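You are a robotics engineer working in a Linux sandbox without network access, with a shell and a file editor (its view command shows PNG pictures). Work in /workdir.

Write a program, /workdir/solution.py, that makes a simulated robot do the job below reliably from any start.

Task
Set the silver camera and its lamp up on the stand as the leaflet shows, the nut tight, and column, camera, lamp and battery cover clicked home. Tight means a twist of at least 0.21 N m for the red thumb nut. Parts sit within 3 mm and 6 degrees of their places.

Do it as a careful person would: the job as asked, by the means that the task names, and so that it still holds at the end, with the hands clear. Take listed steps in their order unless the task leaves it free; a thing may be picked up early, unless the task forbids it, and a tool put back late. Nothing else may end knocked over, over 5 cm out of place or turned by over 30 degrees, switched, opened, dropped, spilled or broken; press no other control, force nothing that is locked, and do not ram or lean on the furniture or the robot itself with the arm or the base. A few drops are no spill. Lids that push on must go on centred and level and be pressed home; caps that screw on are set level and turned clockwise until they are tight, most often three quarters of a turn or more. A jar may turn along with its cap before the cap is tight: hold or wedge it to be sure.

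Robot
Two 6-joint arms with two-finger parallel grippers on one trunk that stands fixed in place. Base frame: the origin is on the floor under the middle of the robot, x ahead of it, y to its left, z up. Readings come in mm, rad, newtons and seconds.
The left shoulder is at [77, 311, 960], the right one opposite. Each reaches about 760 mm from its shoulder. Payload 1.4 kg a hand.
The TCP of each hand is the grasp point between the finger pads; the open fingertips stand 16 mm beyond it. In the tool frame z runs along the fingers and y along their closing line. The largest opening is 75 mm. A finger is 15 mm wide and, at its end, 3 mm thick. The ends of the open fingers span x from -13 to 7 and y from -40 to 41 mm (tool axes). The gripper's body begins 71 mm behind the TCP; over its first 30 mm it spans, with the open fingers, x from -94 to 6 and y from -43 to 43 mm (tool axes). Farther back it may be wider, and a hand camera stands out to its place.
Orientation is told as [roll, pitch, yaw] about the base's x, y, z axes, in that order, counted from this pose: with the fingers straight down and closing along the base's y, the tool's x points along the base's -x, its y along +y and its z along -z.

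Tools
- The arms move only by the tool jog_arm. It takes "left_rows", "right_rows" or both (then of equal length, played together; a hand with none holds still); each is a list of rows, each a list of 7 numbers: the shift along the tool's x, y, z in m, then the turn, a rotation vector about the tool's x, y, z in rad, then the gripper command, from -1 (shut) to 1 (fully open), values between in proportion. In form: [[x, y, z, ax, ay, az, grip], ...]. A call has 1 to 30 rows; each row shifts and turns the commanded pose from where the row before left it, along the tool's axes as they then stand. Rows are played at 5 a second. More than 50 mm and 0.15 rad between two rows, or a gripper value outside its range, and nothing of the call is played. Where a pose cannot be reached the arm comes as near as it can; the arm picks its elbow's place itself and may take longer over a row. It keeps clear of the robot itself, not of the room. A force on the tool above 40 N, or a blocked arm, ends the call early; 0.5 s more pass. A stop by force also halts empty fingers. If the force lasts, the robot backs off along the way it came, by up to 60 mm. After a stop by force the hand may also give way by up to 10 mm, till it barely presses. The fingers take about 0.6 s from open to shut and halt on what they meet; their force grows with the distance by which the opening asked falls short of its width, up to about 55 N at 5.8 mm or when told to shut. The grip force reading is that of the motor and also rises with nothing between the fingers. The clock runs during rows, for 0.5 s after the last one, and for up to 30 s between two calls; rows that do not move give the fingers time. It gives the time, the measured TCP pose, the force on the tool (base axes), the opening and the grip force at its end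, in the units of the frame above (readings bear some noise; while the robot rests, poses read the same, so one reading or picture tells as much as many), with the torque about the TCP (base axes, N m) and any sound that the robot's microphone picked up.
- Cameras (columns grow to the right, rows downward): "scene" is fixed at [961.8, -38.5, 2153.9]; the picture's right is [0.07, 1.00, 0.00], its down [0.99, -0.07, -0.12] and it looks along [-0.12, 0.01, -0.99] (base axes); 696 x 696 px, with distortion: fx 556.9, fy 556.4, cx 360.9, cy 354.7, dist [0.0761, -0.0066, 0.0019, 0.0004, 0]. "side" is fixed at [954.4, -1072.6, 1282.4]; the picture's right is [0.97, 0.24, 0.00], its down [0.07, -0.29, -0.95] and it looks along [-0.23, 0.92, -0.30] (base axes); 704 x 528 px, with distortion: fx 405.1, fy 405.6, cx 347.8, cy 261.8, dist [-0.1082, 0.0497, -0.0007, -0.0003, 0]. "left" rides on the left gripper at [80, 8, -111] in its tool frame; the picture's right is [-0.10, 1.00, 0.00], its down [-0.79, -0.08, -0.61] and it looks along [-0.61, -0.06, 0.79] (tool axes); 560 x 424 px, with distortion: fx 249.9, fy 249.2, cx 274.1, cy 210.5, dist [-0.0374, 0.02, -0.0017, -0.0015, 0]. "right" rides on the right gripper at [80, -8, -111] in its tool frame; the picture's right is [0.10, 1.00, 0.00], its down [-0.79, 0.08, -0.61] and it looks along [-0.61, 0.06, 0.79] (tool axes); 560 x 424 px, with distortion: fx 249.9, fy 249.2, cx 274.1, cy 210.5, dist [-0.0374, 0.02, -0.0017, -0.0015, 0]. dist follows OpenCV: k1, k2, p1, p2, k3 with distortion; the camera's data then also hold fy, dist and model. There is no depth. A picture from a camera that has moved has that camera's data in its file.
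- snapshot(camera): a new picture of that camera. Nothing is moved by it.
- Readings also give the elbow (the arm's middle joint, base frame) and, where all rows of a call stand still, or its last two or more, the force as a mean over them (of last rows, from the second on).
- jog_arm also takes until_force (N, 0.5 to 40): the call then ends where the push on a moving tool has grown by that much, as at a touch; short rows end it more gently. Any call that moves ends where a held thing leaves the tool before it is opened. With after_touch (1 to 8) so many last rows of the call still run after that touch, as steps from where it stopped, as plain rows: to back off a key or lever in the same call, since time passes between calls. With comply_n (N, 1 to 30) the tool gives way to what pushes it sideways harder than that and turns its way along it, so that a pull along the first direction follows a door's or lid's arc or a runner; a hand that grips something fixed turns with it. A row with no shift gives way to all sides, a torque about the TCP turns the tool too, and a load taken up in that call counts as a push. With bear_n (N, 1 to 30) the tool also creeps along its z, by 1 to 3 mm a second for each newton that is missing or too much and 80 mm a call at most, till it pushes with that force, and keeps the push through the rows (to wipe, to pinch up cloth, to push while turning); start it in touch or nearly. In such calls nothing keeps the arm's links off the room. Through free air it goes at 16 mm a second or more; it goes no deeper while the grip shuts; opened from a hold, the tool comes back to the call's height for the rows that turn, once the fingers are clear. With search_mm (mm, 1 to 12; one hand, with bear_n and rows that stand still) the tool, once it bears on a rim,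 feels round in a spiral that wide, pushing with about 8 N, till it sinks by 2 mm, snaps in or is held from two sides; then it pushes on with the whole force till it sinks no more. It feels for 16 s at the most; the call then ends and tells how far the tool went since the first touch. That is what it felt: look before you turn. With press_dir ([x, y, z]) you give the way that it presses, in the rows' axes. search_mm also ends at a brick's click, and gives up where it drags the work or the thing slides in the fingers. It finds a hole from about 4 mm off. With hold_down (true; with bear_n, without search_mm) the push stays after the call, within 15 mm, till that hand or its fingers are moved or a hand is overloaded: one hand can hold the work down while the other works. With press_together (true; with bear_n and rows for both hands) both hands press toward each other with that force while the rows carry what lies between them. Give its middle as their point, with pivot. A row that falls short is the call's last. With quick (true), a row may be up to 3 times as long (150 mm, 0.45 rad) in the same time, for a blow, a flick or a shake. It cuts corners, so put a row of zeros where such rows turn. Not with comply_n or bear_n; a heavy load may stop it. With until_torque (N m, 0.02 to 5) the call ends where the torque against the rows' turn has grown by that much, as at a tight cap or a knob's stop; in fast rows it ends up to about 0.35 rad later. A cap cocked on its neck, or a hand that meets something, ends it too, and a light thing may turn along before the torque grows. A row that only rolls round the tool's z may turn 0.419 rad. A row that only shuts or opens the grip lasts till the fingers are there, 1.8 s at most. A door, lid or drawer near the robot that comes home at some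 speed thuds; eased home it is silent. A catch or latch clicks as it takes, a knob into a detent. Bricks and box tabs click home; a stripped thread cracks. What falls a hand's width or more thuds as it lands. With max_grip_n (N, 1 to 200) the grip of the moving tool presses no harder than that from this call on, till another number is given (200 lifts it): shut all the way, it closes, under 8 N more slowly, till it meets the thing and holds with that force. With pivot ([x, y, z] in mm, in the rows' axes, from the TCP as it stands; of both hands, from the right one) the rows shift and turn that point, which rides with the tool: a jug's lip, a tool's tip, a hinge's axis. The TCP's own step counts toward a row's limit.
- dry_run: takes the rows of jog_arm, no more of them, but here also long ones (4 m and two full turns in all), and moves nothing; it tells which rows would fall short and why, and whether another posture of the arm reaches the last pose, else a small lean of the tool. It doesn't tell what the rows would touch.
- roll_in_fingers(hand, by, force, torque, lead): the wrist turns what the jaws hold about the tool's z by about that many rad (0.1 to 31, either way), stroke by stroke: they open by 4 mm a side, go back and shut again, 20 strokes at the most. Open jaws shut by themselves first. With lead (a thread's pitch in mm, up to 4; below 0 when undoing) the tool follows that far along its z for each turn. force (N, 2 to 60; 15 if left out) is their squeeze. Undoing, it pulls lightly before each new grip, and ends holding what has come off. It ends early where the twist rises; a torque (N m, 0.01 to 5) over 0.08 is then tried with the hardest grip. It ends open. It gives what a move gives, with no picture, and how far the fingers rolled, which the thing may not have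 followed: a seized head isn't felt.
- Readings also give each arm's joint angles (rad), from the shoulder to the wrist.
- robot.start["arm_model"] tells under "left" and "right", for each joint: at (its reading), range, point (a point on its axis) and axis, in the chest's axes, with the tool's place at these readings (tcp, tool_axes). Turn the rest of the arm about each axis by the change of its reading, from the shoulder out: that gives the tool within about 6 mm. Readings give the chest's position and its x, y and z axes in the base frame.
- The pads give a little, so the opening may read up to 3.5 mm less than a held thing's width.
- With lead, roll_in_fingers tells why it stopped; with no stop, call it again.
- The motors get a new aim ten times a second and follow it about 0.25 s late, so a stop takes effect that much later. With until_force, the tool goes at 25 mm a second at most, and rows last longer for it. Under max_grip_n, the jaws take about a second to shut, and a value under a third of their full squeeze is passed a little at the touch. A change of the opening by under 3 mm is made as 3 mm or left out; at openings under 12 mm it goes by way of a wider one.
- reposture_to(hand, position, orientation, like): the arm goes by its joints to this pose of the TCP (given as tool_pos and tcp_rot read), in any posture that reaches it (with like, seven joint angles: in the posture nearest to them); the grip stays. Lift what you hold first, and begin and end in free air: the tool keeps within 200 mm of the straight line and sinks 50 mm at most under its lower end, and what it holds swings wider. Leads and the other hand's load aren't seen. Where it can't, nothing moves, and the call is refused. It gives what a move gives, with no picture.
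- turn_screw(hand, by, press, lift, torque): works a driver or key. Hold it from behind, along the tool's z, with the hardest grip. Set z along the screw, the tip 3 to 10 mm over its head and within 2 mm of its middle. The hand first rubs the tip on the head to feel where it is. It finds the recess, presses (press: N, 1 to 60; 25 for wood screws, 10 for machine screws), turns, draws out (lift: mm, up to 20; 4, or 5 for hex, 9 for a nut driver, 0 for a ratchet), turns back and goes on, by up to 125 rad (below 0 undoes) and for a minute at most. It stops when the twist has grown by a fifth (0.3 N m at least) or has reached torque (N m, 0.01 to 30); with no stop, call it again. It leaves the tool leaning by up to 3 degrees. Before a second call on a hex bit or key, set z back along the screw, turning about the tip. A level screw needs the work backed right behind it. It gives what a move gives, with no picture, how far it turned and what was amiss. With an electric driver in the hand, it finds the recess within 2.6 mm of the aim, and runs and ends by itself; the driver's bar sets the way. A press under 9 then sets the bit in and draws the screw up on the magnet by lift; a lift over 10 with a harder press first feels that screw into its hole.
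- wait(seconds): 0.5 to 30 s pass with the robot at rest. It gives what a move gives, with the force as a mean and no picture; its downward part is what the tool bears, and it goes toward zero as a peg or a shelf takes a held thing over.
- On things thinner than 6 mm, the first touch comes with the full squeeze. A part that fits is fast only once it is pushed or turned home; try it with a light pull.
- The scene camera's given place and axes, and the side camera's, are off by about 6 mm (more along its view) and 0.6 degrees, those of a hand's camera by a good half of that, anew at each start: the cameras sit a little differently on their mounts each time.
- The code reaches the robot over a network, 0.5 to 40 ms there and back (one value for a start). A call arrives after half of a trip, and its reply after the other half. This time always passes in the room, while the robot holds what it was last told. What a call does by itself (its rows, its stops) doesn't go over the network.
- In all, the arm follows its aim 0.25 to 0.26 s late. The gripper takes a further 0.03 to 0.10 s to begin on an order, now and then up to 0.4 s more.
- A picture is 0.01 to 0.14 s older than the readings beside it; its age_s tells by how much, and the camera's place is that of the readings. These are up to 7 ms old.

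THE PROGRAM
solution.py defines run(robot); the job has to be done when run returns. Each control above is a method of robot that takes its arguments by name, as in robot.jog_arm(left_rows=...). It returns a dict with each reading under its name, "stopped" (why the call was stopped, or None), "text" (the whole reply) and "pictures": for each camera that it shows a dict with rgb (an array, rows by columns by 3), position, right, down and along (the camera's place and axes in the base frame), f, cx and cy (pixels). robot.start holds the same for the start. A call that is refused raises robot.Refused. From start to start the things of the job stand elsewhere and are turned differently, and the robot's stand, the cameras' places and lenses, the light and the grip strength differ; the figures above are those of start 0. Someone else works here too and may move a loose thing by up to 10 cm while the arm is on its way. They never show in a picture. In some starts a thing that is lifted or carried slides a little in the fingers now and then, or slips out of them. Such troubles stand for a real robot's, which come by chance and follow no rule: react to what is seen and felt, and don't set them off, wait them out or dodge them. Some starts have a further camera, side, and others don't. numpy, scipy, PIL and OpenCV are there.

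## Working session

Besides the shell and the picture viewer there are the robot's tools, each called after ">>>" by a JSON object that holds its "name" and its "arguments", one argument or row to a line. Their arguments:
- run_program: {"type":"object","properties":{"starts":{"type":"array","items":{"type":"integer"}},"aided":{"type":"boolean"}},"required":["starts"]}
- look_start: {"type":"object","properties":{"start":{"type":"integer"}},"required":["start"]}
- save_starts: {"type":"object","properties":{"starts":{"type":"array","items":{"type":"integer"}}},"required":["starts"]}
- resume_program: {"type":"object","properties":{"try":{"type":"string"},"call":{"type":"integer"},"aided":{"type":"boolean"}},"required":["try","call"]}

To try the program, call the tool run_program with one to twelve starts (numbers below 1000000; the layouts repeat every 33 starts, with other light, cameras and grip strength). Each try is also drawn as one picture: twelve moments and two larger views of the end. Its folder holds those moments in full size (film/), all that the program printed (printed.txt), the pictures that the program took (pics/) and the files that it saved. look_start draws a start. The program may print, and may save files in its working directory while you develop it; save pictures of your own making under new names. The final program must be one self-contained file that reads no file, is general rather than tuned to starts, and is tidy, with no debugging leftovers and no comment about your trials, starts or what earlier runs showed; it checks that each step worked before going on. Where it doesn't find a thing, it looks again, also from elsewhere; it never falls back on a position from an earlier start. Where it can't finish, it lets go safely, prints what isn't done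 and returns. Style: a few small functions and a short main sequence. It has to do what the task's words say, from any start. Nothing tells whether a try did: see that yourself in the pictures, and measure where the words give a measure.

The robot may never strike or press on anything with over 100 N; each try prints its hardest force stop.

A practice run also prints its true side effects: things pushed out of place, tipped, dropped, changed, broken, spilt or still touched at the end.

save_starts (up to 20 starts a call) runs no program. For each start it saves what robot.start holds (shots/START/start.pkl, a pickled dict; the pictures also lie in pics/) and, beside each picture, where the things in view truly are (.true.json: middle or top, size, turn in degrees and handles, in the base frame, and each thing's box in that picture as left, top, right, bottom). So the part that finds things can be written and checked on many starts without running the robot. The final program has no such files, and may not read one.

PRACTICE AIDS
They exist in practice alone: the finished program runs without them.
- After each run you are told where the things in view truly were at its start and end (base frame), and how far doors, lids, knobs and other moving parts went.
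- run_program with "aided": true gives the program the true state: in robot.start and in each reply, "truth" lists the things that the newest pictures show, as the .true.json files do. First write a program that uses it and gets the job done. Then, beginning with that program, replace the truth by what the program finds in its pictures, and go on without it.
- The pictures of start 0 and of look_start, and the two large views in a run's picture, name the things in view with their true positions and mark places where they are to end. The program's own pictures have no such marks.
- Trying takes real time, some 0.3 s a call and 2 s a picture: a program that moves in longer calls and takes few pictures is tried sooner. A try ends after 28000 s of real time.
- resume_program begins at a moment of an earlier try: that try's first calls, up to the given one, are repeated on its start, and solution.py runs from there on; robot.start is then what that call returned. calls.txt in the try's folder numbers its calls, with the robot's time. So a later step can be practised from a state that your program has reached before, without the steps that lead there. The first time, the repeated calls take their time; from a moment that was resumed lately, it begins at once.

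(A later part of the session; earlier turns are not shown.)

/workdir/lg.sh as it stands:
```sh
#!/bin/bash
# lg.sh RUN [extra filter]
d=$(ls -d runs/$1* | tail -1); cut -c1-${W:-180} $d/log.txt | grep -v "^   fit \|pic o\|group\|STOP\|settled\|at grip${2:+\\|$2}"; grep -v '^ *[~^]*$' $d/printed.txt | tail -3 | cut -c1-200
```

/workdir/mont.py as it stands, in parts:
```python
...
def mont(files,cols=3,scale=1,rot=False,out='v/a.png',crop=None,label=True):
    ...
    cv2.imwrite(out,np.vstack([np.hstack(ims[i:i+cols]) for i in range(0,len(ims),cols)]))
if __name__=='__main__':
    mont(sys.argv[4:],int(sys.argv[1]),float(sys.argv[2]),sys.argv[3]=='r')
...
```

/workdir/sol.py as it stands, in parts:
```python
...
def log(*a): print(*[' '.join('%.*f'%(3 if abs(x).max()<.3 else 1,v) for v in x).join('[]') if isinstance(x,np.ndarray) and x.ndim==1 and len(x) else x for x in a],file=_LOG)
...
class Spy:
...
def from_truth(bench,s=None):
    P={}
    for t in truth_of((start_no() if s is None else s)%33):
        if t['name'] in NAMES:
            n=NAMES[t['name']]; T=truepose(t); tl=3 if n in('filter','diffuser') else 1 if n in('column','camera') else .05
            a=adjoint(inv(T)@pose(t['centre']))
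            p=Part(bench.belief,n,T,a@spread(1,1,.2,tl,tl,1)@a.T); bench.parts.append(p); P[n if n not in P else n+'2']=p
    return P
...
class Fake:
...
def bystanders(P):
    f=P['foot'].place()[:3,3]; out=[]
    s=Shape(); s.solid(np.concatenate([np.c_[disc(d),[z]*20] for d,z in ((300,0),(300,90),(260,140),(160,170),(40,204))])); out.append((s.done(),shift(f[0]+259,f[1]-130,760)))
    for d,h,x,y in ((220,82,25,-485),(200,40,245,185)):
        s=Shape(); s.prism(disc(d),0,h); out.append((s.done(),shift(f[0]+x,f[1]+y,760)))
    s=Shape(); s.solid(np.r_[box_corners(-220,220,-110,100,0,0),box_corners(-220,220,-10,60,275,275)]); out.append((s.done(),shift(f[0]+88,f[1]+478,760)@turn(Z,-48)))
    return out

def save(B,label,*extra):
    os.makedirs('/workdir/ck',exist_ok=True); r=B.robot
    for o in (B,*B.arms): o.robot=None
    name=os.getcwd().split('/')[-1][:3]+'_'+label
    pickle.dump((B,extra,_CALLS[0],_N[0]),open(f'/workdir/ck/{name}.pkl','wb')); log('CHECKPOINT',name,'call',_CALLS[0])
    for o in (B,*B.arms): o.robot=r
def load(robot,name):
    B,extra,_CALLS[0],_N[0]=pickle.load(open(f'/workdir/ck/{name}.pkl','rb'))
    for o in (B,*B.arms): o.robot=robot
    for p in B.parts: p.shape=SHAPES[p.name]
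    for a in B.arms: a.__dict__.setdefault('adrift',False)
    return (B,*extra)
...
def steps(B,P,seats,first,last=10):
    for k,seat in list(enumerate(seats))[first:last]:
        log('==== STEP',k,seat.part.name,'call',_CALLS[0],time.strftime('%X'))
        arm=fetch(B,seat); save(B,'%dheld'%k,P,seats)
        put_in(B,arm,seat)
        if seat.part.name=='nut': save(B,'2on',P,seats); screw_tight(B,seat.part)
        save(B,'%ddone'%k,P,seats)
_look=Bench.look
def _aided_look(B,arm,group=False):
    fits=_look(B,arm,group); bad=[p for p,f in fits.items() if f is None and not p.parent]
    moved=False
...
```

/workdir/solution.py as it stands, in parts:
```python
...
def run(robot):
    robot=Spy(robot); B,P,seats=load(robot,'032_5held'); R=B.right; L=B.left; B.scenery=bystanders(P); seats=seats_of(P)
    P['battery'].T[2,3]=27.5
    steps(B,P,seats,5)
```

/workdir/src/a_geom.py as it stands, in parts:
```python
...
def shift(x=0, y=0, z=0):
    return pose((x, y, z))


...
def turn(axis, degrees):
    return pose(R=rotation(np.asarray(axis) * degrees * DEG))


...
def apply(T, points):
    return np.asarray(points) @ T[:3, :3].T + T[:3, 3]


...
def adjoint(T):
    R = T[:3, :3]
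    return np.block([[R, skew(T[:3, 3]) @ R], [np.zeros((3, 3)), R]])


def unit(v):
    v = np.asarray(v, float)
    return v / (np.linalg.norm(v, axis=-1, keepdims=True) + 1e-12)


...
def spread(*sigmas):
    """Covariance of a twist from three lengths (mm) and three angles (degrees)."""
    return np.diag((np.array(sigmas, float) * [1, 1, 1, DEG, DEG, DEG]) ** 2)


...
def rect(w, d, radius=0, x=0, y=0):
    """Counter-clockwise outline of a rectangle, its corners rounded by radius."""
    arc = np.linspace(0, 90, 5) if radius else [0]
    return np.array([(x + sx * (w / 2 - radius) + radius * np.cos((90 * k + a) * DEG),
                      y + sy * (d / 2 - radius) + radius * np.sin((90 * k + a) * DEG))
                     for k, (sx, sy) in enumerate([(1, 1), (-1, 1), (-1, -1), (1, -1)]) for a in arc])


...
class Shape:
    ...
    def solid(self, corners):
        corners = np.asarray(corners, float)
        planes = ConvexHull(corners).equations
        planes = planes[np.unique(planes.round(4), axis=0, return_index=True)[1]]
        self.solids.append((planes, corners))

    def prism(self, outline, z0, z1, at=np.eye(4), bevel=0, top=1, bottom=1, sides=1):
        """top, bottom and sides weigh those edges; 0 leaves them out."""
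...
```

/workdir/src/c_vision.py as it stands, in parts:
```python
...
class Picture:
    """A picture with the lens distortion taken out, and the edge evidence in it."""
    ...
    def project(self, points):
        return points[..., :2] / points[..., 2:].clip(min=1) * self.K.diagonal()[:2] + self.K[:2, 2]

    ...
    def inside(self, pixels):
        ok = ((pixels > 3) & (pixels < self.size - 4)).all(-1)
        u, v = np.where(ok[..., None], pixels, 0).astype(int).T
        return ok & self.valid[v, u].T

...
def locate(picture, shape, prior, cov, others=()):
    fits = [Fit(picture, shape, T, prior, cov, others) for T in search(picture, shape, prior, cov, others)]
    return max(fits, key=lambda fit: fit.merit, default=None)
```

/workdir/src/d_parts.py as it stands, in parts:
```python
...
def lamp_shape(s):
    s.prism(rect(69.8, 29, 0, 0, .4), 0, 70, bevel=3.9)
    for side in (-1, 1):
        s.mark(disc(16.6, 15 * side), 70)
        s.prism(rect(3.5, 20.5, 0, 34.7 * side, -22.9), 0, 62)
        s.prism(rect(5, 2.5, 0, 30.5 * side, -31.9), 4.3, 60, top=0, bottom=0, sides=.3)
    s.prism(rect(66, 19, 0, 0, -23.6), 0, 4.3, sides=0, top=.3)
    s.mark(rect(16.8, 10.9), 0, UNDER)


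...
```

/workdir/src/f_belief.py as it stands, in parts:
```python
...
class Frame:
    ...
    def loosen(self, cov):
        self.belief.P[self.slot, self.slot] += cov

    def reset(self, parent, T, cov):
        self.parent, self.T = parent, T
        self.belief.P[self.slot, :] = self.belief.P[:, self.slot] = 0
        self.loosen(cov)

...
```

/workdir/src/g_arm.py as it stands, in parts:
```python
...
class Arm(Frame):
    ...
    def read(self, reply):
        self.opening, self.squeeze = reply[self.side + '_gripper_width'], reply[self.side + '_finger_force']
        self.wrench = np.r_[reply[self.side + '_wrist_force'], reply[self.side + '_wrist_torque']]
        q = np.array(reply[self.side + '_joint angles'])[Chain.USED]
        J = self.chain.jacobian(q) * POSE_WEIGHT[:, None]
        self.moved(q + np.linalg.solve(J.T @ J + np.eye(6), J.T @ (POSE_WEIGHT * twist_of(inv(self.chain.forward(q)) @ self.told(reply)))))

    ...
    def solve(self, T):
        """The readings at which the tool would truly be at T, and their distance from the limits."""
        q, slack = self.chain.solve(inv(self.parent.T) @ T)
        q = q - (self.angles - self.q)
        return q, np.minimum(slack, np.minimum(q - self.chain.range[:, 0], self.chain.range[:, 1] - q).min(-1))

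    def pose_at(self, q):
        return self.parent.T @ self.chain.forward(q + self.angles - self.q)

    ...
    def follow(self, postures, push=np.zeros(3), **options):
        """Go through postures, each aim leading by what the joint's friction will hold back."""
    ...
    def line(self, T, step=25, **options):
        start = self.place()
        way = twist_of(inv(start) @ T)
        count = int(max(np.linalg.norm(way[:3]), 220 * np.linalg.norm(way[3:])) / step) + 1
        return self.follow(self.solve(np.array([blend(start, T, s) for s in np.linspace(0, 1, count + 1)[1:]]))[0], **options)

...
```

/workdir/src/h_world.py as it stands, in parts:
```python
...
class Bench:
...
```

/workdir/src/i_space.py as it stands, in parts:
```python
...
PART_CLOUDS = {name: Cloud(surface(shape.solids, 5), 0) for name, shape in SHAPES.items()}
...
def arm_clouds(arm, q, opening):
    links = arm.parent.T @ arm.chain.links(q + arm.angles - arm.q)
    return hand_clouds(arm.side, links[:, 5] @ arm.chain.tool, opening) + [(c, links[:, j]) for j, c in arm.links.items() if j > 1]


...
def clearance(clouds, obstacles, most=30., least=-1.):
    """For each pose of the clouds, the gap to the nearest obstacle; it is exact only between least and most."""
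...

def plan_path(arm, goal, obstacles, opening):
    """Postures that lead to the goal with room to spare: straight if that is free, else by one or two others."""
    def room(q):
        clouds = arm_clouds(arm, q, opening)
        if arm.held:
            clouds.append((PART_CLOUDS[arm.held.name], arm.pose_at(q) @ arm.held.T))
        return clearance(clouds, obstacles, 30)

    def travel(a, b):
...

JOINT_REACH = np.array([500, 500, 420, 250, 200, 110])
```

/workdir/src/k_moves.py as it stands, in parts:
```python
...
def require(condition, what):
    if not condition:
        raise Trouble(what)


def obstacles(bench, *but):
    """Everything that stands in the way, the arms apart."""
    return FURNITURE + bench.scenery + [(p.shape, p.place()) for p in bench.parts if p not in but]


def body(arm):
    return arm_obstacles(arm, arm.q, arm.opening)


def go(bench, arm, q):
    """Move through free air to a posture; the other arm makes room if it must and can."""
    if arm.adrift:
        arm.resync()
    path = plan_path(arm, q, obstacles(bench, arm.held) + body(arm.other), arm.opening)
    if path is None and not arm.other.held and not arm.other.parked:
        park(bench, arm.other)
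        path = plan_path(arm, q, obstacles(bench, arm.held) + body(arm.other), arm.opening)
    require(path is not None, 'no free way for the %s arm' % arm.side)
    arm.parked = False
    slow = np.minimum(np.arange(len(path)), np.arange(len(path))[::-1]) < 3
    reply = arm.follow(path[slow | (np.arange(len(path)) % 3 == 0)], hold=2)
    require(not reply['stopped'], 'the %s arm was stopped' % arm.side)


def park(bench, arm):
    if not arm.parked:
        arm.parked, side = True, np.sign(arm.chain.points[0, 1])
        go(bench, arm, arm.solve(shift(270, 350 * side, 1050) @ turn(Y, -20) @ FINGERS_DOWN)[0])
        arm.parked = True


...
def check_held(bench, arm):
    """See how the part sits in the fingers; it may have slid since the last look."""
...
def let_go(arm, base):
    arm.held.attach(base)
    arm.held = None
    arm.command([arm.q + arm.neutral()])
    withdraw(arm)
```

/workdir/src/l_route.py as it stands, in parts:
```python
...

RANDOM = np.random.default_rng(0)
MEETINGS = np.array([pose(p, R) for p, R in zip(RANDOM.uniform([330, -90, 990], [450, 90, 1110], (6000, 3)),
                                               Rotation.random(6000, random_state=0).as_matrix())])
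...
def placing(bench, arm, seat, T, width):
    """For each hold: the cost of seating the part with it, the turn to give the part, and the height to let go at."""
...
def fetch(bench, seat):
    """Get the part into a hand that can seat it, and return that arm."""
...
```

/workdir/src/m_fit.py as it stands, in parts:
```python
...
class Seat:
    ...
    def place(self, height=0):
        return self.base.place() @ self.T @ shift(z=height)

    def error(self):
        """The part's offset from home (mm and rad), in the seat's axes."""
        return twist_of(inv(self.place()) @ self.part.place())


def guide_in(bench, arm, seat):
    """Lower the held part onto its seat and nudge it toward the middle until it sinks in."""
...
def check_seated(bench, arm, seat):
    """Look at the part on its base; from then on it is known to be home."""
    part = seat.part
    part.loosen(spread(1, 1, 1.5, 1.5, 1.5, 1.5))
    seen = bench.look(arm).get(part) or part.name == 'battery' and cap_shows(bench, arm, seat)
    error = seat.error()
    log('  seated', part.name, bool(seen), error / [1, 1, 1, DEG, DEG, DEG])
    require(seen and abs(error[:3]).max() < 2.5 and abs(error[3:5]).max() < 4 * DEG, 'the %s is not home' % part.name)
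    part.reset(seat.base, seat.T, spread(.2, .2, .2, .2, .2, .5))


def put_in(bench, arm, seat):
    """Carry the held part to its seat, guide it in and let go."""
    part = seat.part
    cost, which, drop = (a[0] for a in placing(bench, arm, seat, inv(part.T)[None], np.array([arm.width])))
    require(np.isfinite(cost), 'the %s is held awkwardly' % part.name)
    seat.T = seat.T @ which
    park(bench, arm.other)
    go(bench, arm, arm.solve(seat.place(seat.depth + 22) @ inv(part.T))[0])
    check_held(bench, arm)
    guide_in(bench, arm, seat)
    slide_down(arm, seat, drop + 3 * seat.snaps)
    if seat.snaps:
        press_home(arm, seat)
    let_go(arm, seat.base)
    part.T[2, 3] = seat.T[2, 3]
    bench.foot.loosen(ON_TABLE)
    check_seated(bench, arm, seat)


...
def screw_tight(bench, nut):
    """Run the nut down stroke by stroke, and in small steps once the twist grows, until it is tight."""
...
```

View /workdir/v/a.png

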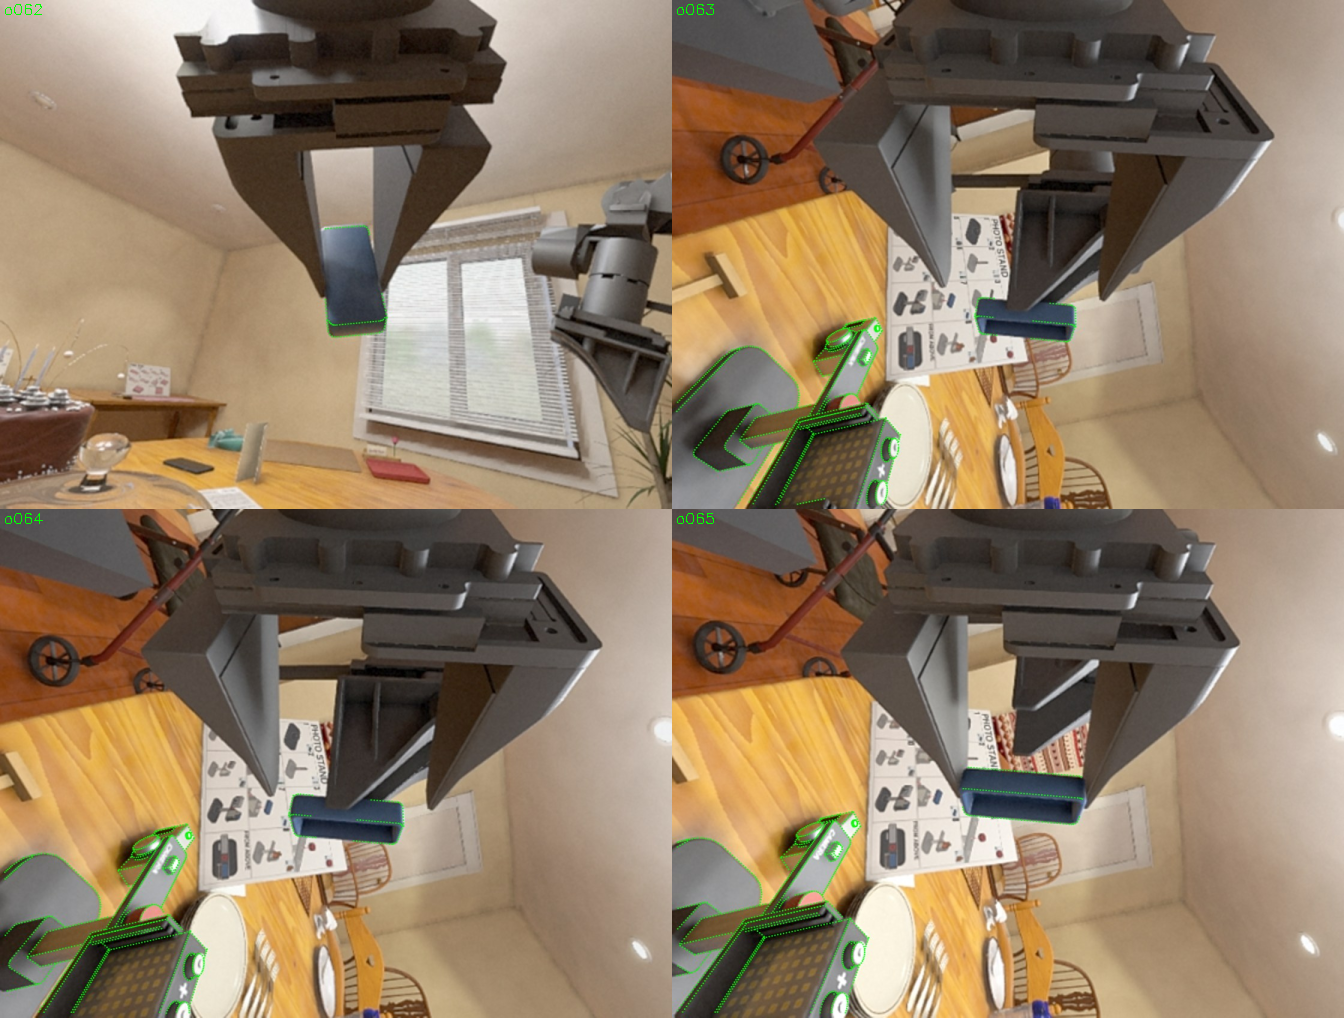

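```bash
cd /workdir && python3 - <<'E'
s=open('src/i_space.py').read()
old=s[s.index("def plan_path"):]
new='''JOINT_REACH = np.array([500, 500, 420, 250, 200, 110])
RANDOM = np.random.default_rng(0)


def travel(a, b):
    """About how far (mm) the hand goes between two postures."""
    return np.linalg.norm((a - b) * JOINT_REACH, axis=-1)


def plan_path(arm, goal, obstacles, margin):
    """Postures that lead to the goal with a margin to spare: straight if that is free, else by two random trees."""
    def room(q):
        clouds = arm_clouds(arm, q, arm.opening)
        if arm.held:
            clouds.append((PART_CLOUDS[arm.held.name], arm.pose_at(q) @ arm.held.T))
        return clearance(clouds, obstacles, margin + 1)

    def advance(a, b):
        """How far the straight way from a to b is free, and whether that is all of it."""
        q = np.linspace(a, b, int(travel(a, b) / 12) + 2)
        needed = np.minimum(ends[0] + margin / 130 * travel(q, arm.q), ends[1] + margin / 130 * travel(q, goal)).clip(max=margin)
        for i in range(1, len(q), 12):
            blocked = room(q[i:i + 12]) < needed[i:i + 12]
            if blocked.any():
                return q[max(i + blocked.argmax() - 2, 0)], False
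        return b, True

    def grow(tree, target):
        branch = tree[travel(np.array([branch[-1] for branch in tree]), target).argmin()]
        end, arrived = advance(branch[-1], target)
        tree.append(branch + [end])
        return arrived

    ends = np.minimum(room(np.array([arm.q, goal])) - 3, margin / 2)
    trees = [[arm.q]], [[goal]]
    met = grow(trees[0], goal) and grow(trees[1], goal)
    for k in range(300):
        if met:
            break
        target = arm.q + np.clip(RANDOM.uniform(-.4, 1.4), 0, 1) * (goal - arm.q)
        target += (RANDOM.normal(size=6) * [.3, .3, .3, .5, .4, .5] + [0, -.3, 0, 0, 0, 0]) * RANDOM.uniform(.3, .8 + k / 150)
        if arm.solve(arm.pose_at(target))[1] > .08:
            grow(trees[k % 2], target)
            met = grow(trees[1 - k % 2], trees[k % 2][-1][-1])
    if not met:
        return None
    corners = trees[0][-1] + trees[1][-1][-2::-1]
    for _ in range(2 if len(corners) > 3 else 1):
        corners = [a + s * (b - a) for a, b in zip(corners, corners[1:]) for s in (0, .5)] + [goal]
        short = [0]
        while short[-1] < len(corners) - 1:
            short.append(next((j for j in range(len(corners) - 1, short[-1] + 1, -1) if advance(corners[short[-1]], corners[j])[1]), short[-1] + 1))
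        corners = [corners[j] for j in short]
    return [np.linspace(a, b, int(travel(a, b) / 12) + 2)[1:] for a, b in zip(corners, corners[1:])]
'''
s=s.replace(old,new)
open('src/i_space.py','w').write(s)
s=open('src/l_route.py').read()
s=s.replace("RANDOM = np.random.default_rng(0)\n","")
open('src/l_route.py','w').write(s)
s=open('src/k_moves.py').read()
old=s[s.index("    path = plan_path(arm, q, obstacles(bench, arm.held) + body(arm.other), arm.opening)\n    if path"):s.index("def park")]
new='''    for margin in (22, 12):
        legs = plan_path(arm, q, obstacles(bench, arm.held) + body(arm.other), margin)
        if legs:
            break
        if not arm.other.held:
            park(bench, arm.other)
    require(legs, 'no free way for the %s arm' % arm.side)
    log('   go', arm.side, margin, [len(leg) for leg in legs])
    arm.parked = False
    path = [q for leg in legs for i, q in enumerate(leg) if i % 3 == 0 or min(i, len(leg) - 1 - i) < 3]
    require(not arm.follow(path, hold=2)['stopped'], 'the %s arm was stopped' % arm.side)


'''
s=s.replace(old,new)
open('src/k_moves.py','w').write(s)
s=open('sol.py').read()
s=s.replace("""        arm=fetch(B,seat); save(B,'%dheld'%k,P,seats)
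        put_in(B,arm,seat)
        if seat.part.name=='nut': save(B,'2on',P,seats); screw_tight(B,seat.part)
        save(B,'%ddone'%k,P,seats)""","""        try:
            arm=fetch(B,seat); save(B,'%dheld'%k,P,seats)
            put_in(B,arm,seat)
            if seat.part.name=='nut': save(B,'2on',P,seats); screw_tight(B,seat.part)
            save(B,'%ddone'%k,P,seats)
        except Trouble as e:
            import traceback; save(B,'fail',P,seats); log('TROUBLE',e,[f.name for f in traceback.extract_tb(e.__traceback__)]); return""")
open('sol.py','w').write(s)
E
sed -i "s/load(robot,'032_5held')/load(robot,'034_5done')/; s/steps(B,P,seats,5)/steps(B,P,seats,6)/; /T\[2,3\]=27.5/d" solution.py; cat solution.py
```

```text
import sys; sys.path.insert(0,'/workdir')
from sol import *
def run(robot):
    robot=Spy(robot); B,P,seats=load(robot,'034_5done'); R=B.right; L=B.left; B.scenery=bystanders(P); seats=seats_of(P)
    steps(B,P,seats,6)
```

>>> {"name": "resume_program", "arguments": {
  "try": "034_start8",
  "call": 457,
  "aided": true
}}

```text
start 8: the program ran to its end; ended at 771 s after 29 calls; force stops 0; side effects: ps cover is still touched; picture: runs/035_start8/film.png
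truly, at the start (base frame, mm): photo stand foot middle [511.0, 58.0, 782.0], turned -80.0 degrees; camera bracket middle [368.0, 78.0, 782.0], turned -94.0 degrees; green battery middle [582.0, -73.0, 785.0], turned 56.0 degrees; green battery middle [366.0, -298.0, 785.0], turned -147.0 degrees; amber filter middle [405.0, -130.0, 807.0], turned -90.0 degrees; white diffuser middle [408.0, -220.0, 816.0], turned -90.0 degrees; square column middle [486.0, -115.0, 831.0], turned -90.0 degrees; red thumb nut middle [394.0, 252.0, 768.0], turned 117.0 degrees; silver camera middle [537.0, 244.0, 790.0], turned -90.0 degrees; black photo lamp middle [468.0, 281.0, 795.0], turned -97.0 degrees; blue battery cover middle [354.0, 329.0, 766.0], turned 85.0 degrees; bracket rest middle [368.0, 78.0, 767.0], turned -94.0 degrees; blue washing bowl middle [540.0, -430.0, 801.0], turned 0.0 degrees; camera parts holder middle [441.0, -175.0, 771.0], turned -90.0 degrees; photo stand leaflet middle [605.0, 528.0, 893.0], turned -48.0 degrees
truly, at the end (base frame, mm): photo stand foot middle [511.0, 58.0, 782.0], turned -80.0 degrees; camera bracket middle [510.0, 58.0, 891.0], turned -81.0 degrees; green battery middle [523.0, -16.0, 944.0], turned 1.0 degrees; green battery middle [518.0, 14.0, 944.0], turned -80.0 degrees; amber filter middle [405.0, -130.0, 807.0], turned -90.0 degrees; white diffuser middle [408.0, -220.0, 816.0], turned -90.0 degrees; square column middle [511.0, 58.0, 837.0], turned -80.0 degrees; red thumb nut middle [511.0, 58.0, 900.0], turned 95.0 degrees; silver camera middle [537.0, 244.0, 790.0], turned -90.0 degrees; black photo lamp middle [511.0, -3.0, 926.0], turned -80.0 degrees; blue battery cover middle [423.0, 0.0, 1095.0], turned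 162.0 degrees; bracket rest middle [368.0, 78.0, 767.0], turned -94.0 degrees; camera parts holder middle [441.0, -175.0, 771.0], turned -90.0 degrees; glass cake dome middle [770.0, -80.0, 862.0], turned 0.0 degrees
```

```bash
cd /workdir && ./lg.sh 035 | tail -62
```

```text
==== STEP 6 cover call 457 16:41:11
ROUTE cover 2.08 left 26 [5.0 0.0 9.5] [-0.0 0.0 -1.0] right 58 [0.0 4.0 9.5] [0.0 -1.0 0.0]
   go right 22 [56]
   go left 22 [37]
   gripped cover 25.0 53.9 [-1.2 0.1 -0.5]
   go left 22 [35, 6]
   go right 22 [62]
   gripped cover 56.9 53.6 [-0.8 -0.3 0.9]
CHECKPOINT 035_fail call 486
TROUBLE no free way for the left arm ['steps', 'fetch', 'hand_over', 'park', 'go', 'require']
```

```bash
cd /workdir && export OPENBLAS_NUM_THREADS=1 && cat > t.py <<'E'
from sol import *
B,P,seats=load(None,'035_fail'); a=B.left
q=a.solve(shift(270, 350, 1050) @ turn(Y, -20) @ FINGERS_DOWN)[0]
obs=obstacles(B,a.held)+body(a.other)
print(a.q,q,a.solve(a.place())[1],a.chain.range.T, a.place(), B.right.place(),sep='\n')
for o in obs:
    g=clearance(arm_clouds(a,np.array([a.q,q]),a.opening),[o],40)
    if g.min()<40: print(type(o[0]).__name__,o[1][:3,3],g)
E
python3 t.py
```

```text
[ 0.42  -0.219  2.058 -0.016  0.964  0.108]
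[-0.264 -0.337  1.805  1.293  1.49  -0.199]
0.784438585268121
[[-2.583 -1.536  0.035 -1.536  0.035 -2.059]
 [ 3.019  2.059  3.054  1.536  3.107  2.059]]
[[  -0.31     0.819    0.484  394.388]
 [   0.094    0.533   -0.841   45.245]
 [  -0.946   -0.215   -0.242 1104.404]
 [   0.       0.       0.       1.   ]]
[[   0.484   -0.31     0.818  408.944]
 [  -0.837    0.109    0.536   -5.535]
 [  -0.255   -0.944   -0.207 1099.335]
 [   0.       0.       0.       1.   ]]
Shape [ 426.231   -5.757 1093.465] [30.327 40.   ]
Shape [ 400.121   -2.441 1072.466] [-12.804  -2.215]
Shape [ 417.766   -8.629 1126.205] [-12.804  -2.215]
Shape [ 408.944   -5.535 1099.335] [36.576 40.   ]
```

```bash
cd /workdir && export OPENBLAS_NUM_THREADS=1 && cat >> t.py <<'E'
o=body(a.other)[0]
for c,T in arm_clouds(a,np.array([a.q,q]),a.opening):
    p=apply(inv(o[1])@T[1],c.points); g=o[0].gap(p)-c.sizes; i=g.argmin(); print(g[i],p[i],c.sizes[i],[(pl[:,:3]@p[i]+pl[:,3]).max().round() for pl,_ in o[0].solids])
E
python3 t.py | tail -8
```

```text
122.68715357120934 [-404.191  -71.143  -18.948] 5.0 [np.float64(320.0), np.float64(306.0), np.float64(310.0), np.float64(228.0), np.float64(128.0), np.float64(310.0), np.float64(310.0)]
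102.78186682283385 [-441.72    60.205  -28.02 ] 27.0 [np.float64(347.0), np.float64(332.0), np.float64(336.0), np.float64(243.0), np.float64(130.0), np.float64(348.0), np.float64(348.0)]
219.56323945866146 [-374.567   95.944   85.861] 0.0 [np.float64(350.0), np.float64(342.0), np.float64(344.0), np.float64(295.0), np.float64(220.0), np.float64(281.0), np.float64(281.0)]
200.25265503789578 [-392.927   60.545   64.368] 4.0 [np.float64(354.0), np.float64(345.0), np.float64(347.0), np.float64(289.0), np.float64(204.0), np.float64(299.0), np.float64(299.0)]
187.59482145768433 [-339.071   91.333   63.133] 0.0 [np.float64(308.0), np.float64(300.0), np.float64(302.0), np.float64(256.0), np.float64(188.0), np.float64(245.0), np.float64(245.0)]
156.06988864975293 [-343.868   54.172   32.957] 4.0 [np.float64(296.0), np.float64(287.0), np.float64(289.0), np.float64(234.0), np.float64(160.0), np.float64(250.0), np.float64(250.0)]
-2.2151635648676873 [-448.835  -33.266 -114.071] 58.285714285714285 [np.float64(308.0), np.float64(288.0), np.float64(294.0), np.float64(178.0), np.float64(56.0), np.float64(355.0), np.float64(355.0)]
106.4248826209141 [-427.877 -116.348    1.861] 48.0 [np.float64(351.0), np.float64(338.0), np.float64(342.0), np.float64(259.0), np.float64(154.0), np.float64(334.0), np.float64(334.0)]
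```

```bash
cd /workdir && python3 - <<'E'
s=open('src/a_geom.py').read()
s=s.replace("""        planes = ConvexHull(corners).equations
        planes = planes[np.unique(planes.round(4), axis=0, return_index=True)[1]]
""","""        planes = np.r_[ConvexHull(corners).equations, np.c_[np.eye(3), -corners.max(0)], np.c_[-np.eye(3), corners.min(0)]]
        planes = planes[np.unique(planes.round(4) + 0., axis=0, return_index=True)[1]]
""")
open('src/a_geom.py','w').write(s)
E
sed -i "s/load(robot,'034_5done')/load(robot,'035_fail')/; s/    steps(B,P,seats,6)/    park(B,L); steps(B,P,seats,6)/" solution.py
```

```text
(no output)
```

>>> {"name": "resume_program", "arguments": {
  "try": "035_start8",
  "call": 486,
  "aided": true
}}

```text
start 8: the program ran to its end; ended at 844 s after 46 calls; force stops 0; side effects: none; picture: runs/036_start8/film.png
truly, at the start (base frame, mm): photo stand foot middle [511.0, 58.0, 782.0], turned -80.0 degrees; camera bracket middle [368.0, 78.0, 782.0], turned -94.0 degrees; green battery middle [582.0, -73.0, 785.0], turned 56.0 degrees; green battery middle [366.0, -298.0, 785.0], turned -147.0 degrees; amber filter middle [405.0, -130.0, 807.0], turned -90.0 degrees; white diffuser middle [408.0, -220.0, 816.0], turned -90.0 degrees; square column middle [486.0, -115.0, 831.0], turned -90.0 degrees; red thumb nut middle [394.0, 252.0, 768.0], turned 117.0 degrees; silver camera middle [537.0, 244.0, 790.0], turned -90.0 degrees; black photo lamp middle [468.0, 281.0, 795.0], turned -97.0 degrees; blue battery cover middle [354.0, 329.0, 766.0], turned 85.0 degrees; bracket rest middle [368.0, 78.0, 767.0], turned -94.0 degrees; blue washing bowl middle [540.0, -430.0, 801.0], turned 0.0 degrees; camera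 parts holder middle [441.0, -175.0, 771.0], turned -90.0 degrees; photo stand leaflet middle [605.0, 528.0, 893.0], turned -48.0 degrees
truly, at the end (base frame, mm): photo stand foot middle [511.0, 58.0, 782.0], turned -80.0 degrees; camera bracket middle [510.0, 58.0, 891.0], turned -81.0 degrees; green battery middle [523.0, -16.0, 944.0], turned 1.0 degrees; green battery middle [518.0, 14.0, 944.0], turned -80.0 degrees; amber filter middle [501.0, -5.0, 938.0], turned -80.0 degrees; white diffuser middle [408.0, -220.0, 816.0], turned -90.0 degrees; square column middle [511.0, 58.0, 837.0], turned -80.0 degrees; red thumb nut middle [511.0, 58.0, 900.0], turned 95.0 degrees; silver camera middle [537.0, 244.0, 790.0], turned -90.0 degrees; black photo lamp middle [511.0, -3.0, 926.0], turned -80.0 degrees; blue battery cover middle [520.0, -1.0, 968.0], turned 100.0 degrees; bracket rest middle [368.0, 78.0, 767.0], turned -94.0 degrees; camera parts holder middle [441.0, -175.0, 771.0], turned -90.0 degrees; glass cake dome middle [770.0, -80.0, 862.0], turned 0.0 degrees; side plate middle [760.0, 240.0, 789.0], turned -25.0 degrees; side plate middle [760.0, 240.0, 782.0], turned 2.0 degrees
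```

```bash
cd /workdir && ./lg.sh 036 "  go " | tail -62
```

```text
==== STEP 6 cover call 486 16:43:09
ROUTE cover 0.36 right 58 [-0.2 3.5 10.0] [-0.0 -1.0 0.0]
CHECKPOINT 036_6held call 486
  hover [-0.1 -0.4 12.2 -0.4 -0.2 -0.0]
  feel 0 [-0.8 0.5 2.1 0.4 0.5 -0.1] [0.5 0.1 2.0]
  slide [-0.8 0.5 2.1 0.4 0.5 -0.1] [0.5 0.1 2.0]
  [495] jog_arm ['heard: snap']
  press 18 [-1.6 -0.7 0.5]
  seated cover True [-0.1 -0.6 -0.1 0.1 -0.2 -0.2]
CHECKPOINT 036_6done call 499
==== STEP 7 filter call 499 16:43:27
ROUTE filter 0.86 right 21 [0.0 -3.0 73.0] [0.0 0.7 -0.7]
   gripped filter 21.1 54.2 [0.4 -0.7 0.9]
CHECKPOINT 036_7held call 512
  hover [0.2 -0.6 61.7 -0.6 -0.3 0.6]
  feel 0 [0.7 -1.4 57.6 0.0 -0.0 0.3] [5.6 3.3 3.0]
  feel 1 [2.0 -0.2 57.6 0.4 -0.0 -0.1] [1.2 1.0 5.5]
  feel 2 [0.5 -1.0 57.4 0.2 -0.0 0.1] [-5.5 -5.5 1.9]
  feel 3 [0.1 0.8 43.6 -1.2 -0.3 -0.0] [-0.4 -1.7 1.7]
  slide [0.1 0.8 43.6 -1.2 -0.3 -0.0] [-0.4 -1.7 1.7]
  slide [-0.2 0.9 33.4 -0.0 0.2 0.1] [5.8 5.2 2.9]
  slide [0.1 1.1 26.5 0.5 0.3 0.1] [3.7 3.3 2.7]
  slide [1.2 -4.1 0.8 -1.2 -0.6 -0.0] [0.9 -0.1 3.5]
  seated filter True [0.7 -1.5 2.7 2.5 0.0 -0.0]
CHECKPOINT 036_fail call 532
TROUBLE the filter is not home ['steps', 'put_in', 'check_seated', 'require']
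```

```bash
cd /workdir && python3 -c "
from mont import *
import glob
mont(sorted(glob.glob('runs/036_start8/o*.jpg'))[-4:],2,.65)"; ls runs/036_start8/pics | tail -8
```

```text
574_right.json
574_right.png
577_right.json
577_right.png
581_right.json
581_right.png
594_right.json
594_right.png
```

View /workdir/v/a.png

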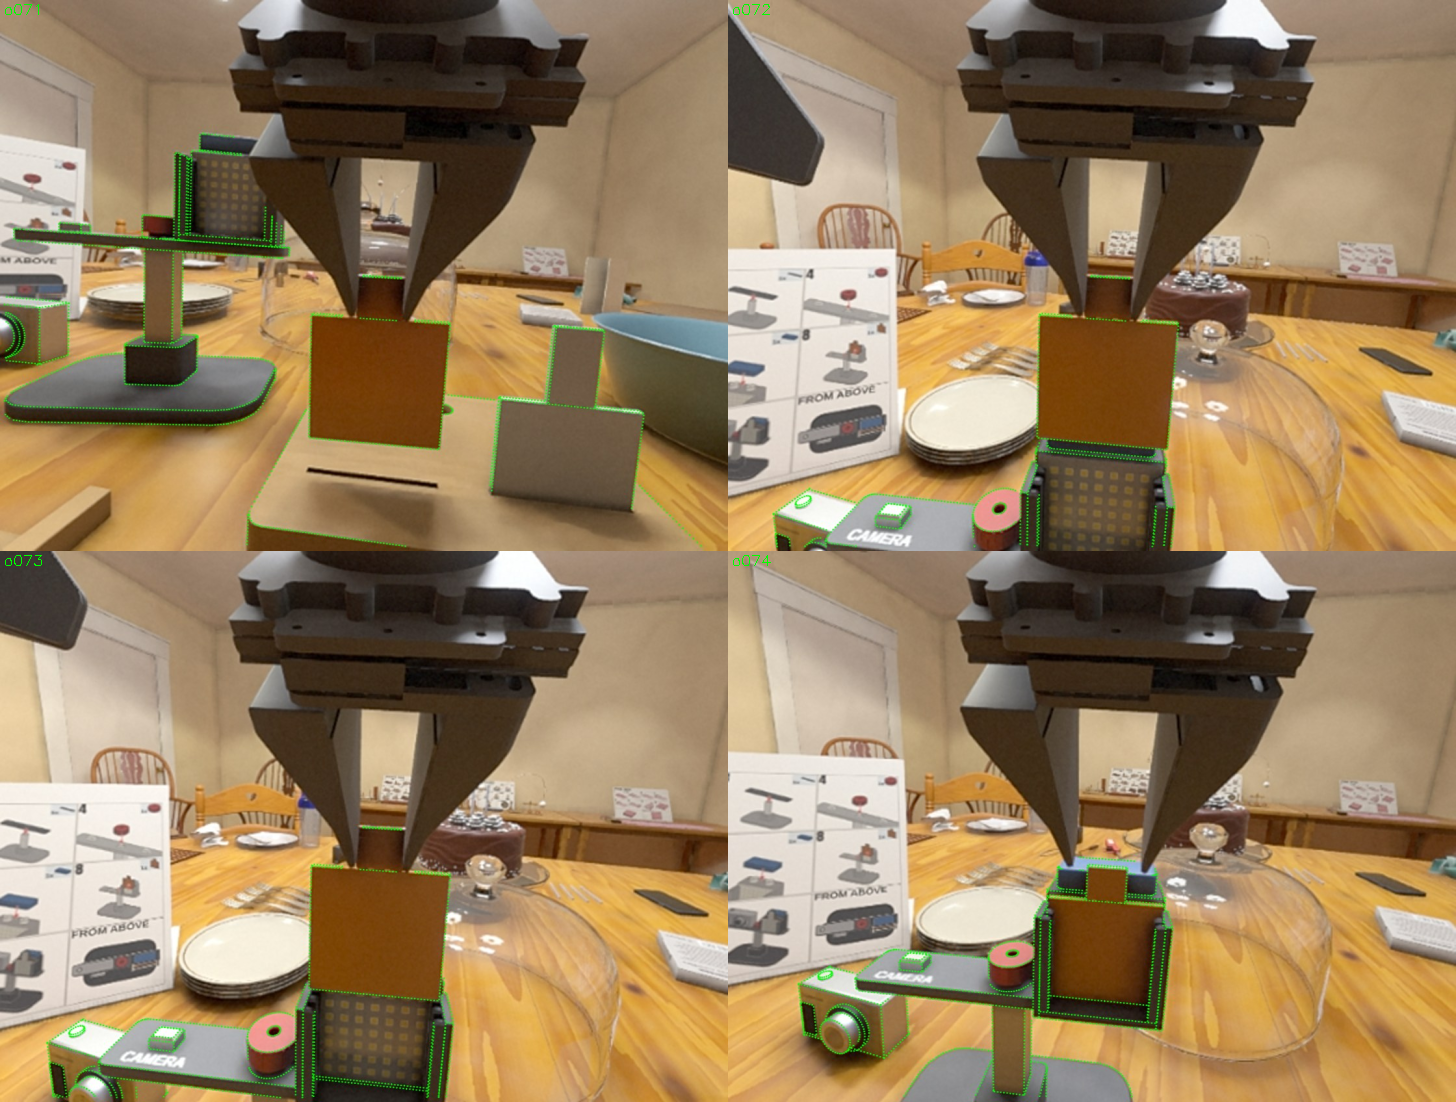

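```bash
cd /workdir && export OPENBLAS_NUM_THREADS=1 && cat > t.py <<'E'
from sol import *
from mont import *
def loadpic(f):
    d=json.load(open(f[:-4]+'.json')); d['rgb']=cv2.imread(f)[:,:,::-1]; return Picture(d)
def rectify(pic,T,z,x0,x1,y0,y1,s=12,axes=(0,1,2)):
    u,v=np.meshgrid(np.arange(x0,x1,1/s),np.arange(y1,y0,-1/s)); p=np.zeros(u.shape+(3,)); p[...,axes[0]]=u; p[...,axes[1]]=v; p[...,axes[2]]=z
    im=cv2.remap(pic.rgb,*np.moveaxis(pic.project(apply(T,p)).astype(np.float32),-1,0),cv2.INTER_CUBIC)
    im=(255*(im.clip(0,255)/255)**.6).astype(np.uint8)[:,:,::-1].copy()
    for y in range(int(np.ceil(y0/5))*5,int(y1),5): cv2.line(im,(0,int((y1-y)*s)),(14,int((y1-y)*s)),(0,255,0)); cv2.putText(im,str(y),(15,int((y1-y)*s)+4),0,.35,(0,255,0))
    for x in range(int(np.ceil(x0/5))*5,int(x1),5): cv2.line(im,(int((x-x0)*s),0),(int((x-x0)*s),10),(0,255,0)); cv2.putText(im,str(x),(int((x-x0)*s)-8,22),0,.35,(0,255,0))
    return im
if __name__=='__main__':
  out=[]
  for s in (1,3,5):
    B=Bench(Fake(s)); P=from_truth(B,s); L=P['lamp']
    if L.T[2,2]<.9: continue
    c=[]
    for f in glob.glob(f'runs/009_start{s}/pics/*t.png'):
        pic=loadpic(f); T=inv(pic.told)@L.place(); e=inv(T)[:3,3]-[0,-24,62]
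        if pic.inside(pic.project(apply(T,[[0,-24,62.]])))[0] and unit(e)[2]>.6: c.append((np.linalg.norm(e),f))
    for d,f in sorted(c)[:3]:
        pic=loadpic(f); T=inv(pic.told)@L.place(); a=adjoint(inv(T))
        fit=locate(pic,L.shape,T,a@spread(6,6,6,3,3,3)@a.T); print(f,d,fit.quality,inv(fit.T)[:3,3])
        out.append(rectify(pic,fit.T,61,-42,42,-40,-8,9))
  mont(out,2,1)
E
python3 t.py; cp t.py rect.py
```

```text
runs/009_start1/pics/010_left.png 160.79701847218107 0.7292635137857854 [-17.547 -65.739 216.98 ]
runs/009_start1/pics/041_left.png 161.5163563015997 0.7422973636484378 [ 59.428 -70.361 200.082]
runs/009_start1/pics/005_left.png 164.58086371543092 0.7194016999176408 [-45.171  -3.401 221.702]
```

View /workdir/v/a.png

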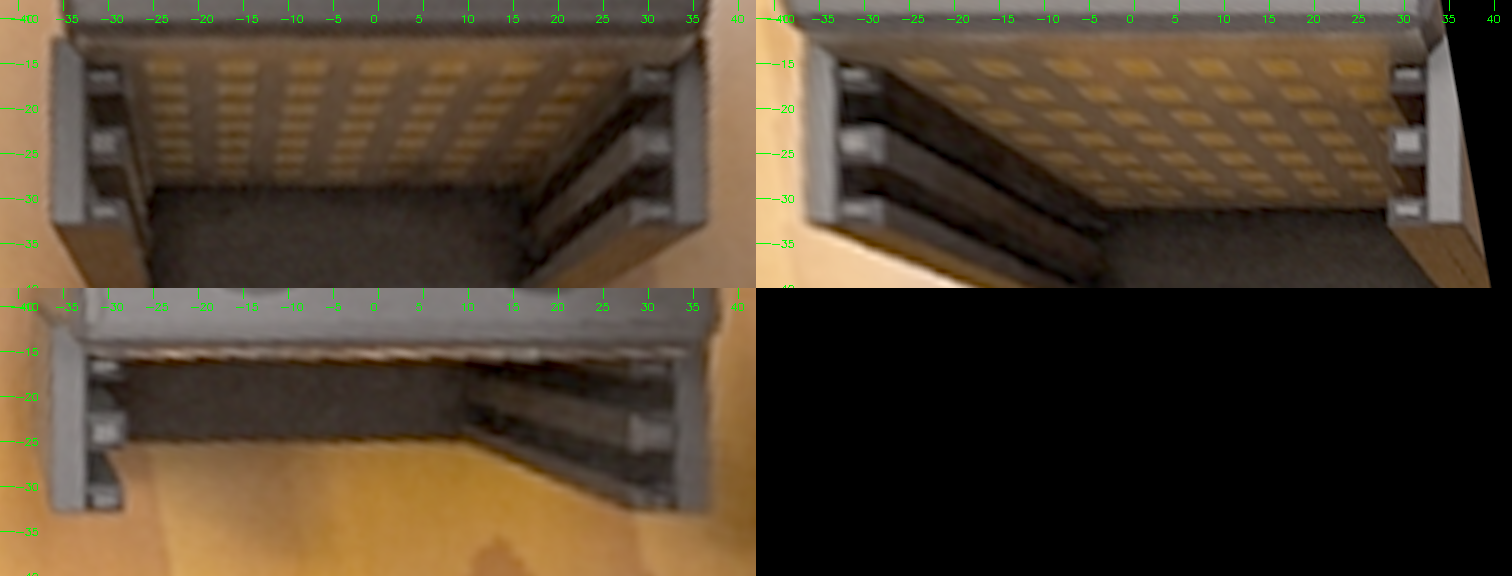

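```bash
cd /workdir && python3 - <<'E'
s=open('src/d_parts.py').read()
s=s.replace("""        s.prism(rect(5, 2.5, 0, 30.5 * side, -31.9), 4.3, 60, top=0, bottom=0, sides=.3)
""","""        for y, thick in ((-24, 4), (-31.5, 3)):
            s.prism(rect(5, thick, 0, 30.5 * side, y), 4.3, 60.5, top=0, bottom=0, sides=.3)
""")
open('src/d_parts.py','w').write(s)
s=open('src/m_fit.py').read()
s=s.replace("""    part.loosen(spread(1, 1, 1.5, 1.5, 1.5, 1.5))
""","""    part.reset(seat.base, seat.T, spread(.4, .4, 2, .6, .6, 1))
""")
s=s.replace("""    part.T[2, 3] = seat.T[2, 3]
""","")
open('src/m_fit.py','w').write(s)
E
cat > solution.py <<'E'
import sys; sys.path.insert(0,'/workdir')
from sol import *
def run(robot):
    robot=Spy(robot); B,P,seats=load(robot,'036_fail'); R=B.right; L=B.left; B.scenery=bystanders(P)
    check_seated(B,R,seats[7]); steps(B,P,seats,8)
E
```

```text
(no output)
```

>>> {"name": "resume_program", "arguments": {
  "try": "036_start8",
  "call": 532,
  "aided": true
}}

```text
start 8: the program ran to its end; ended at 907 s after 46 calls; force stops 0; side effects: ps white is still touched; ps white does not stay where it was left; picture: runs/037_start8/film.png
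truly, at the start (base frame, mm): photo stand foot middle [511.0, 58.0, 782.0], turned -80.0 degrees; camera bracket middle [368.0, 78.0, 782.0], turned -94.0 degrees; green battery middle [582.0, -73.0, 785.0], turned 56.0 degrees; green battery middle [366.0, -298.0, 785.0], turned -147.0 degrees; amber filter middle [405.0, -130.0, 807.0], turned -90.0 degrees; white diffuser middle [408.0, -220.0, 816.0], turned -90.0 degrees; square column middle [486.0, -115.0, 831.0], turned -90.0 degrees; red thumb nut middle [394.0, 252.0, 768.0], turned 117.0 degrees; silver camera middle [537.0, 244.0, 790.0], turned -90.0 degrees; black photo lamp middle [468.0, 281.0, 795.0], turned -97.0 degrees; blue battery cover middle [354.0, 329.0, 766.0], turned 85.0 degrees; bracket rest middle [368.0, 78.0, 767.0], turned -94.0 degrees; blue washing bowl middle [540.0, -430.0, 801.0], turned 0.0 degrees; camera parts holder middle [441.0, -175.0, 771.0], turned -90.0 degrees; photo stand leaflet middle [605.0, 528.0, 893.0], turned -48.0 degrees
truly, at the end (base frame, mm): photo stand foot middle [511.0, 58.0, 782.0], turned -80.0 degrees; camera bracket middle [511.0, 58.0, 891.0], turned -81.0 degrees; green battery middle [523.0, -16.0, 944.0], turned 1.0 degrees; amber filter middle [501.0, -5.0, 938.0], turned -80.0 degrees; white diffuser middle [494.0, -5.0, 959.0], turned -80.0 degrees; square column middle [511.0, 58.0, 837.0], turned -80.0 degrees; red thumb nut middle [511.0, 58.0, 900.0], turned 95.0 degrees; silver camera middle [537.0, 244.0, 790.0], turned -90.0 degrees; black photo lamp middle [512.0, -2.0, 926.0], turned -80.0 degrees; blue battery cover middle [521.0, -1.0, 968.0], turned 100.0 degrees; bracket rest middle [368.0, 78.0, 767.0], turned -94.0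 degrees; camera parts holder middle [441.0, -175.0, 771.0], turned -90.0 degrees; glass cake dome middle [770.0, -80.0, 862.0], turned 0.0 degrees; side plate middle [760.0, 240.0, 789.0], turned -25.0 degrees; side plate middle [760.0, 240.0, 782.0], turned 2.0 degrees; side plate middle [760.0, 240.0, 776.0], turned 21.0 degrees
```

```bash
cd /workdir && ./lg.sh 037 "  go " | tail -62
```

```text
  seated filter True [0.0 0.2 1.0 0.5 0.1 -0.0]
==== STEP 8 diffuser call 533 16:45:51
ROUTE diffuser 0.58 right 21 [0.0 3.0 86.0] [0.0 0.9 -0.5]
   gripped diffuser 21.1 54.4 [0.7 0.9 1.2]
CHECKPOINT 037_8held call 547
  hover [-0.3 -0.2 61.5 0.2 0.1 -0.1]
  feel 0 [1.9 -0.1 56.6 0.1 -0.7 -0.0] [-0.1 1.0 4.6]
  feel 1 [1.1 0.6 56.8 0.4 -0.4 0.2] [2.3 2.6 5.8]
  feel 2 [1.2 0.8 56.7 0.3 -0.3 0.3] [-2.6 -2.9 4.4]
  feel 3 [1.8 1.2 57.0 0.3 -0.2 0.1] [-1.6 -4.2 4.6]
  feel 4 [1.7 1.5 56.3 0.2 -0.5 0.2] [-3.4 -3.8 3.6]
  feel 5 [2.0 1.3 56.4 0.2 -0.4 0.2] [2.8 0.8 6.8]
  hover [-0.5 -0.1 60.4 -0.3 -0.2 0.8]
  feel 0 [-1.3 -2.2 57.0 -0.2 0.1 0.5] [2.6 2.1 1.1]
  feel 1 [-1.2 -0.4 56.9 0.5 0.1 -0.3] [0.4 0.4 6.0]
  feel 2 [-1.8 1.2 42.1 -1.2 -0.8 0.7] [-1.6 0.4 -0.3]
  slide [-1.8 1.2 42.1 -1.2 -0.8 0.7] [-1.6 0.4 -0.3]
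  slide [0.2 2.1 34.4 0.1 0.1 0.4] [3.2 3.0 3.5]
  slide [-1.6 1.8 29.8 0.4 0.1 0.5] [-1.1 -0.7 4.6]
  slide [-1.1 2.1 26.9 0.5 0.1 0.4] [-2.5 -2.0 7.6]
  slide [-1.4 2.1 23.6 0.8 -0.0 0.4] [-1.9 -1.5 9.1]
  slide [-2.5 1.8 22.4 0.8 -0.0 0.5] [-3.3 -1.2 8.3]
  slide [-2.5 1.9 18.7 1.0 0.1 0.5] [-4.7 -0.2 10.0]
  slide [-2.7 1.9 17.2 1.1 0.1 0.6] [-5.1 -0.3 9.8]
  slide [-2.9 2.8 15.2 1.4 0.2 0.6] [-3.7 0.5 11.7]
CHECKPOINT 037_fail call 578
TROUBLE the diffuser sticks on its way in ['steps', 'put_in', 'slide_down']
```

```bash
cd /workdir && cat > solution.py <<'E'
import sys; sys.path.insert(0,'/workdir')
from sol import *
def run(robot):
    robot=Spy(robot); B,P,seats=load(robot,'037_8held'); R=B.right; L=B.left; B.scenery=bystanders(P)
    seat=seats[8]; arm=R; part=seat.part
    cost, which, drop = (a[0] for a in placing(B, arm, seat, inv(part.T)[None], np.array([arm.width])))
    seat.T = seat.T @ which
    go(B, arm, arm.solve(seat.place(seat.depth + 22) @ inv(part.T))[0])
    check_held(B, arm)
    guide_in(B, arm, seat)
    log('RELEASE',seat.error())
    let_go(arm,seat.base); check_seated(B,arm,seat); save(B,'8done',P,seats)
    steps(B,P,seats,9)
    park(B,L); park(B,R)
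E
```

```text
(no output)
```

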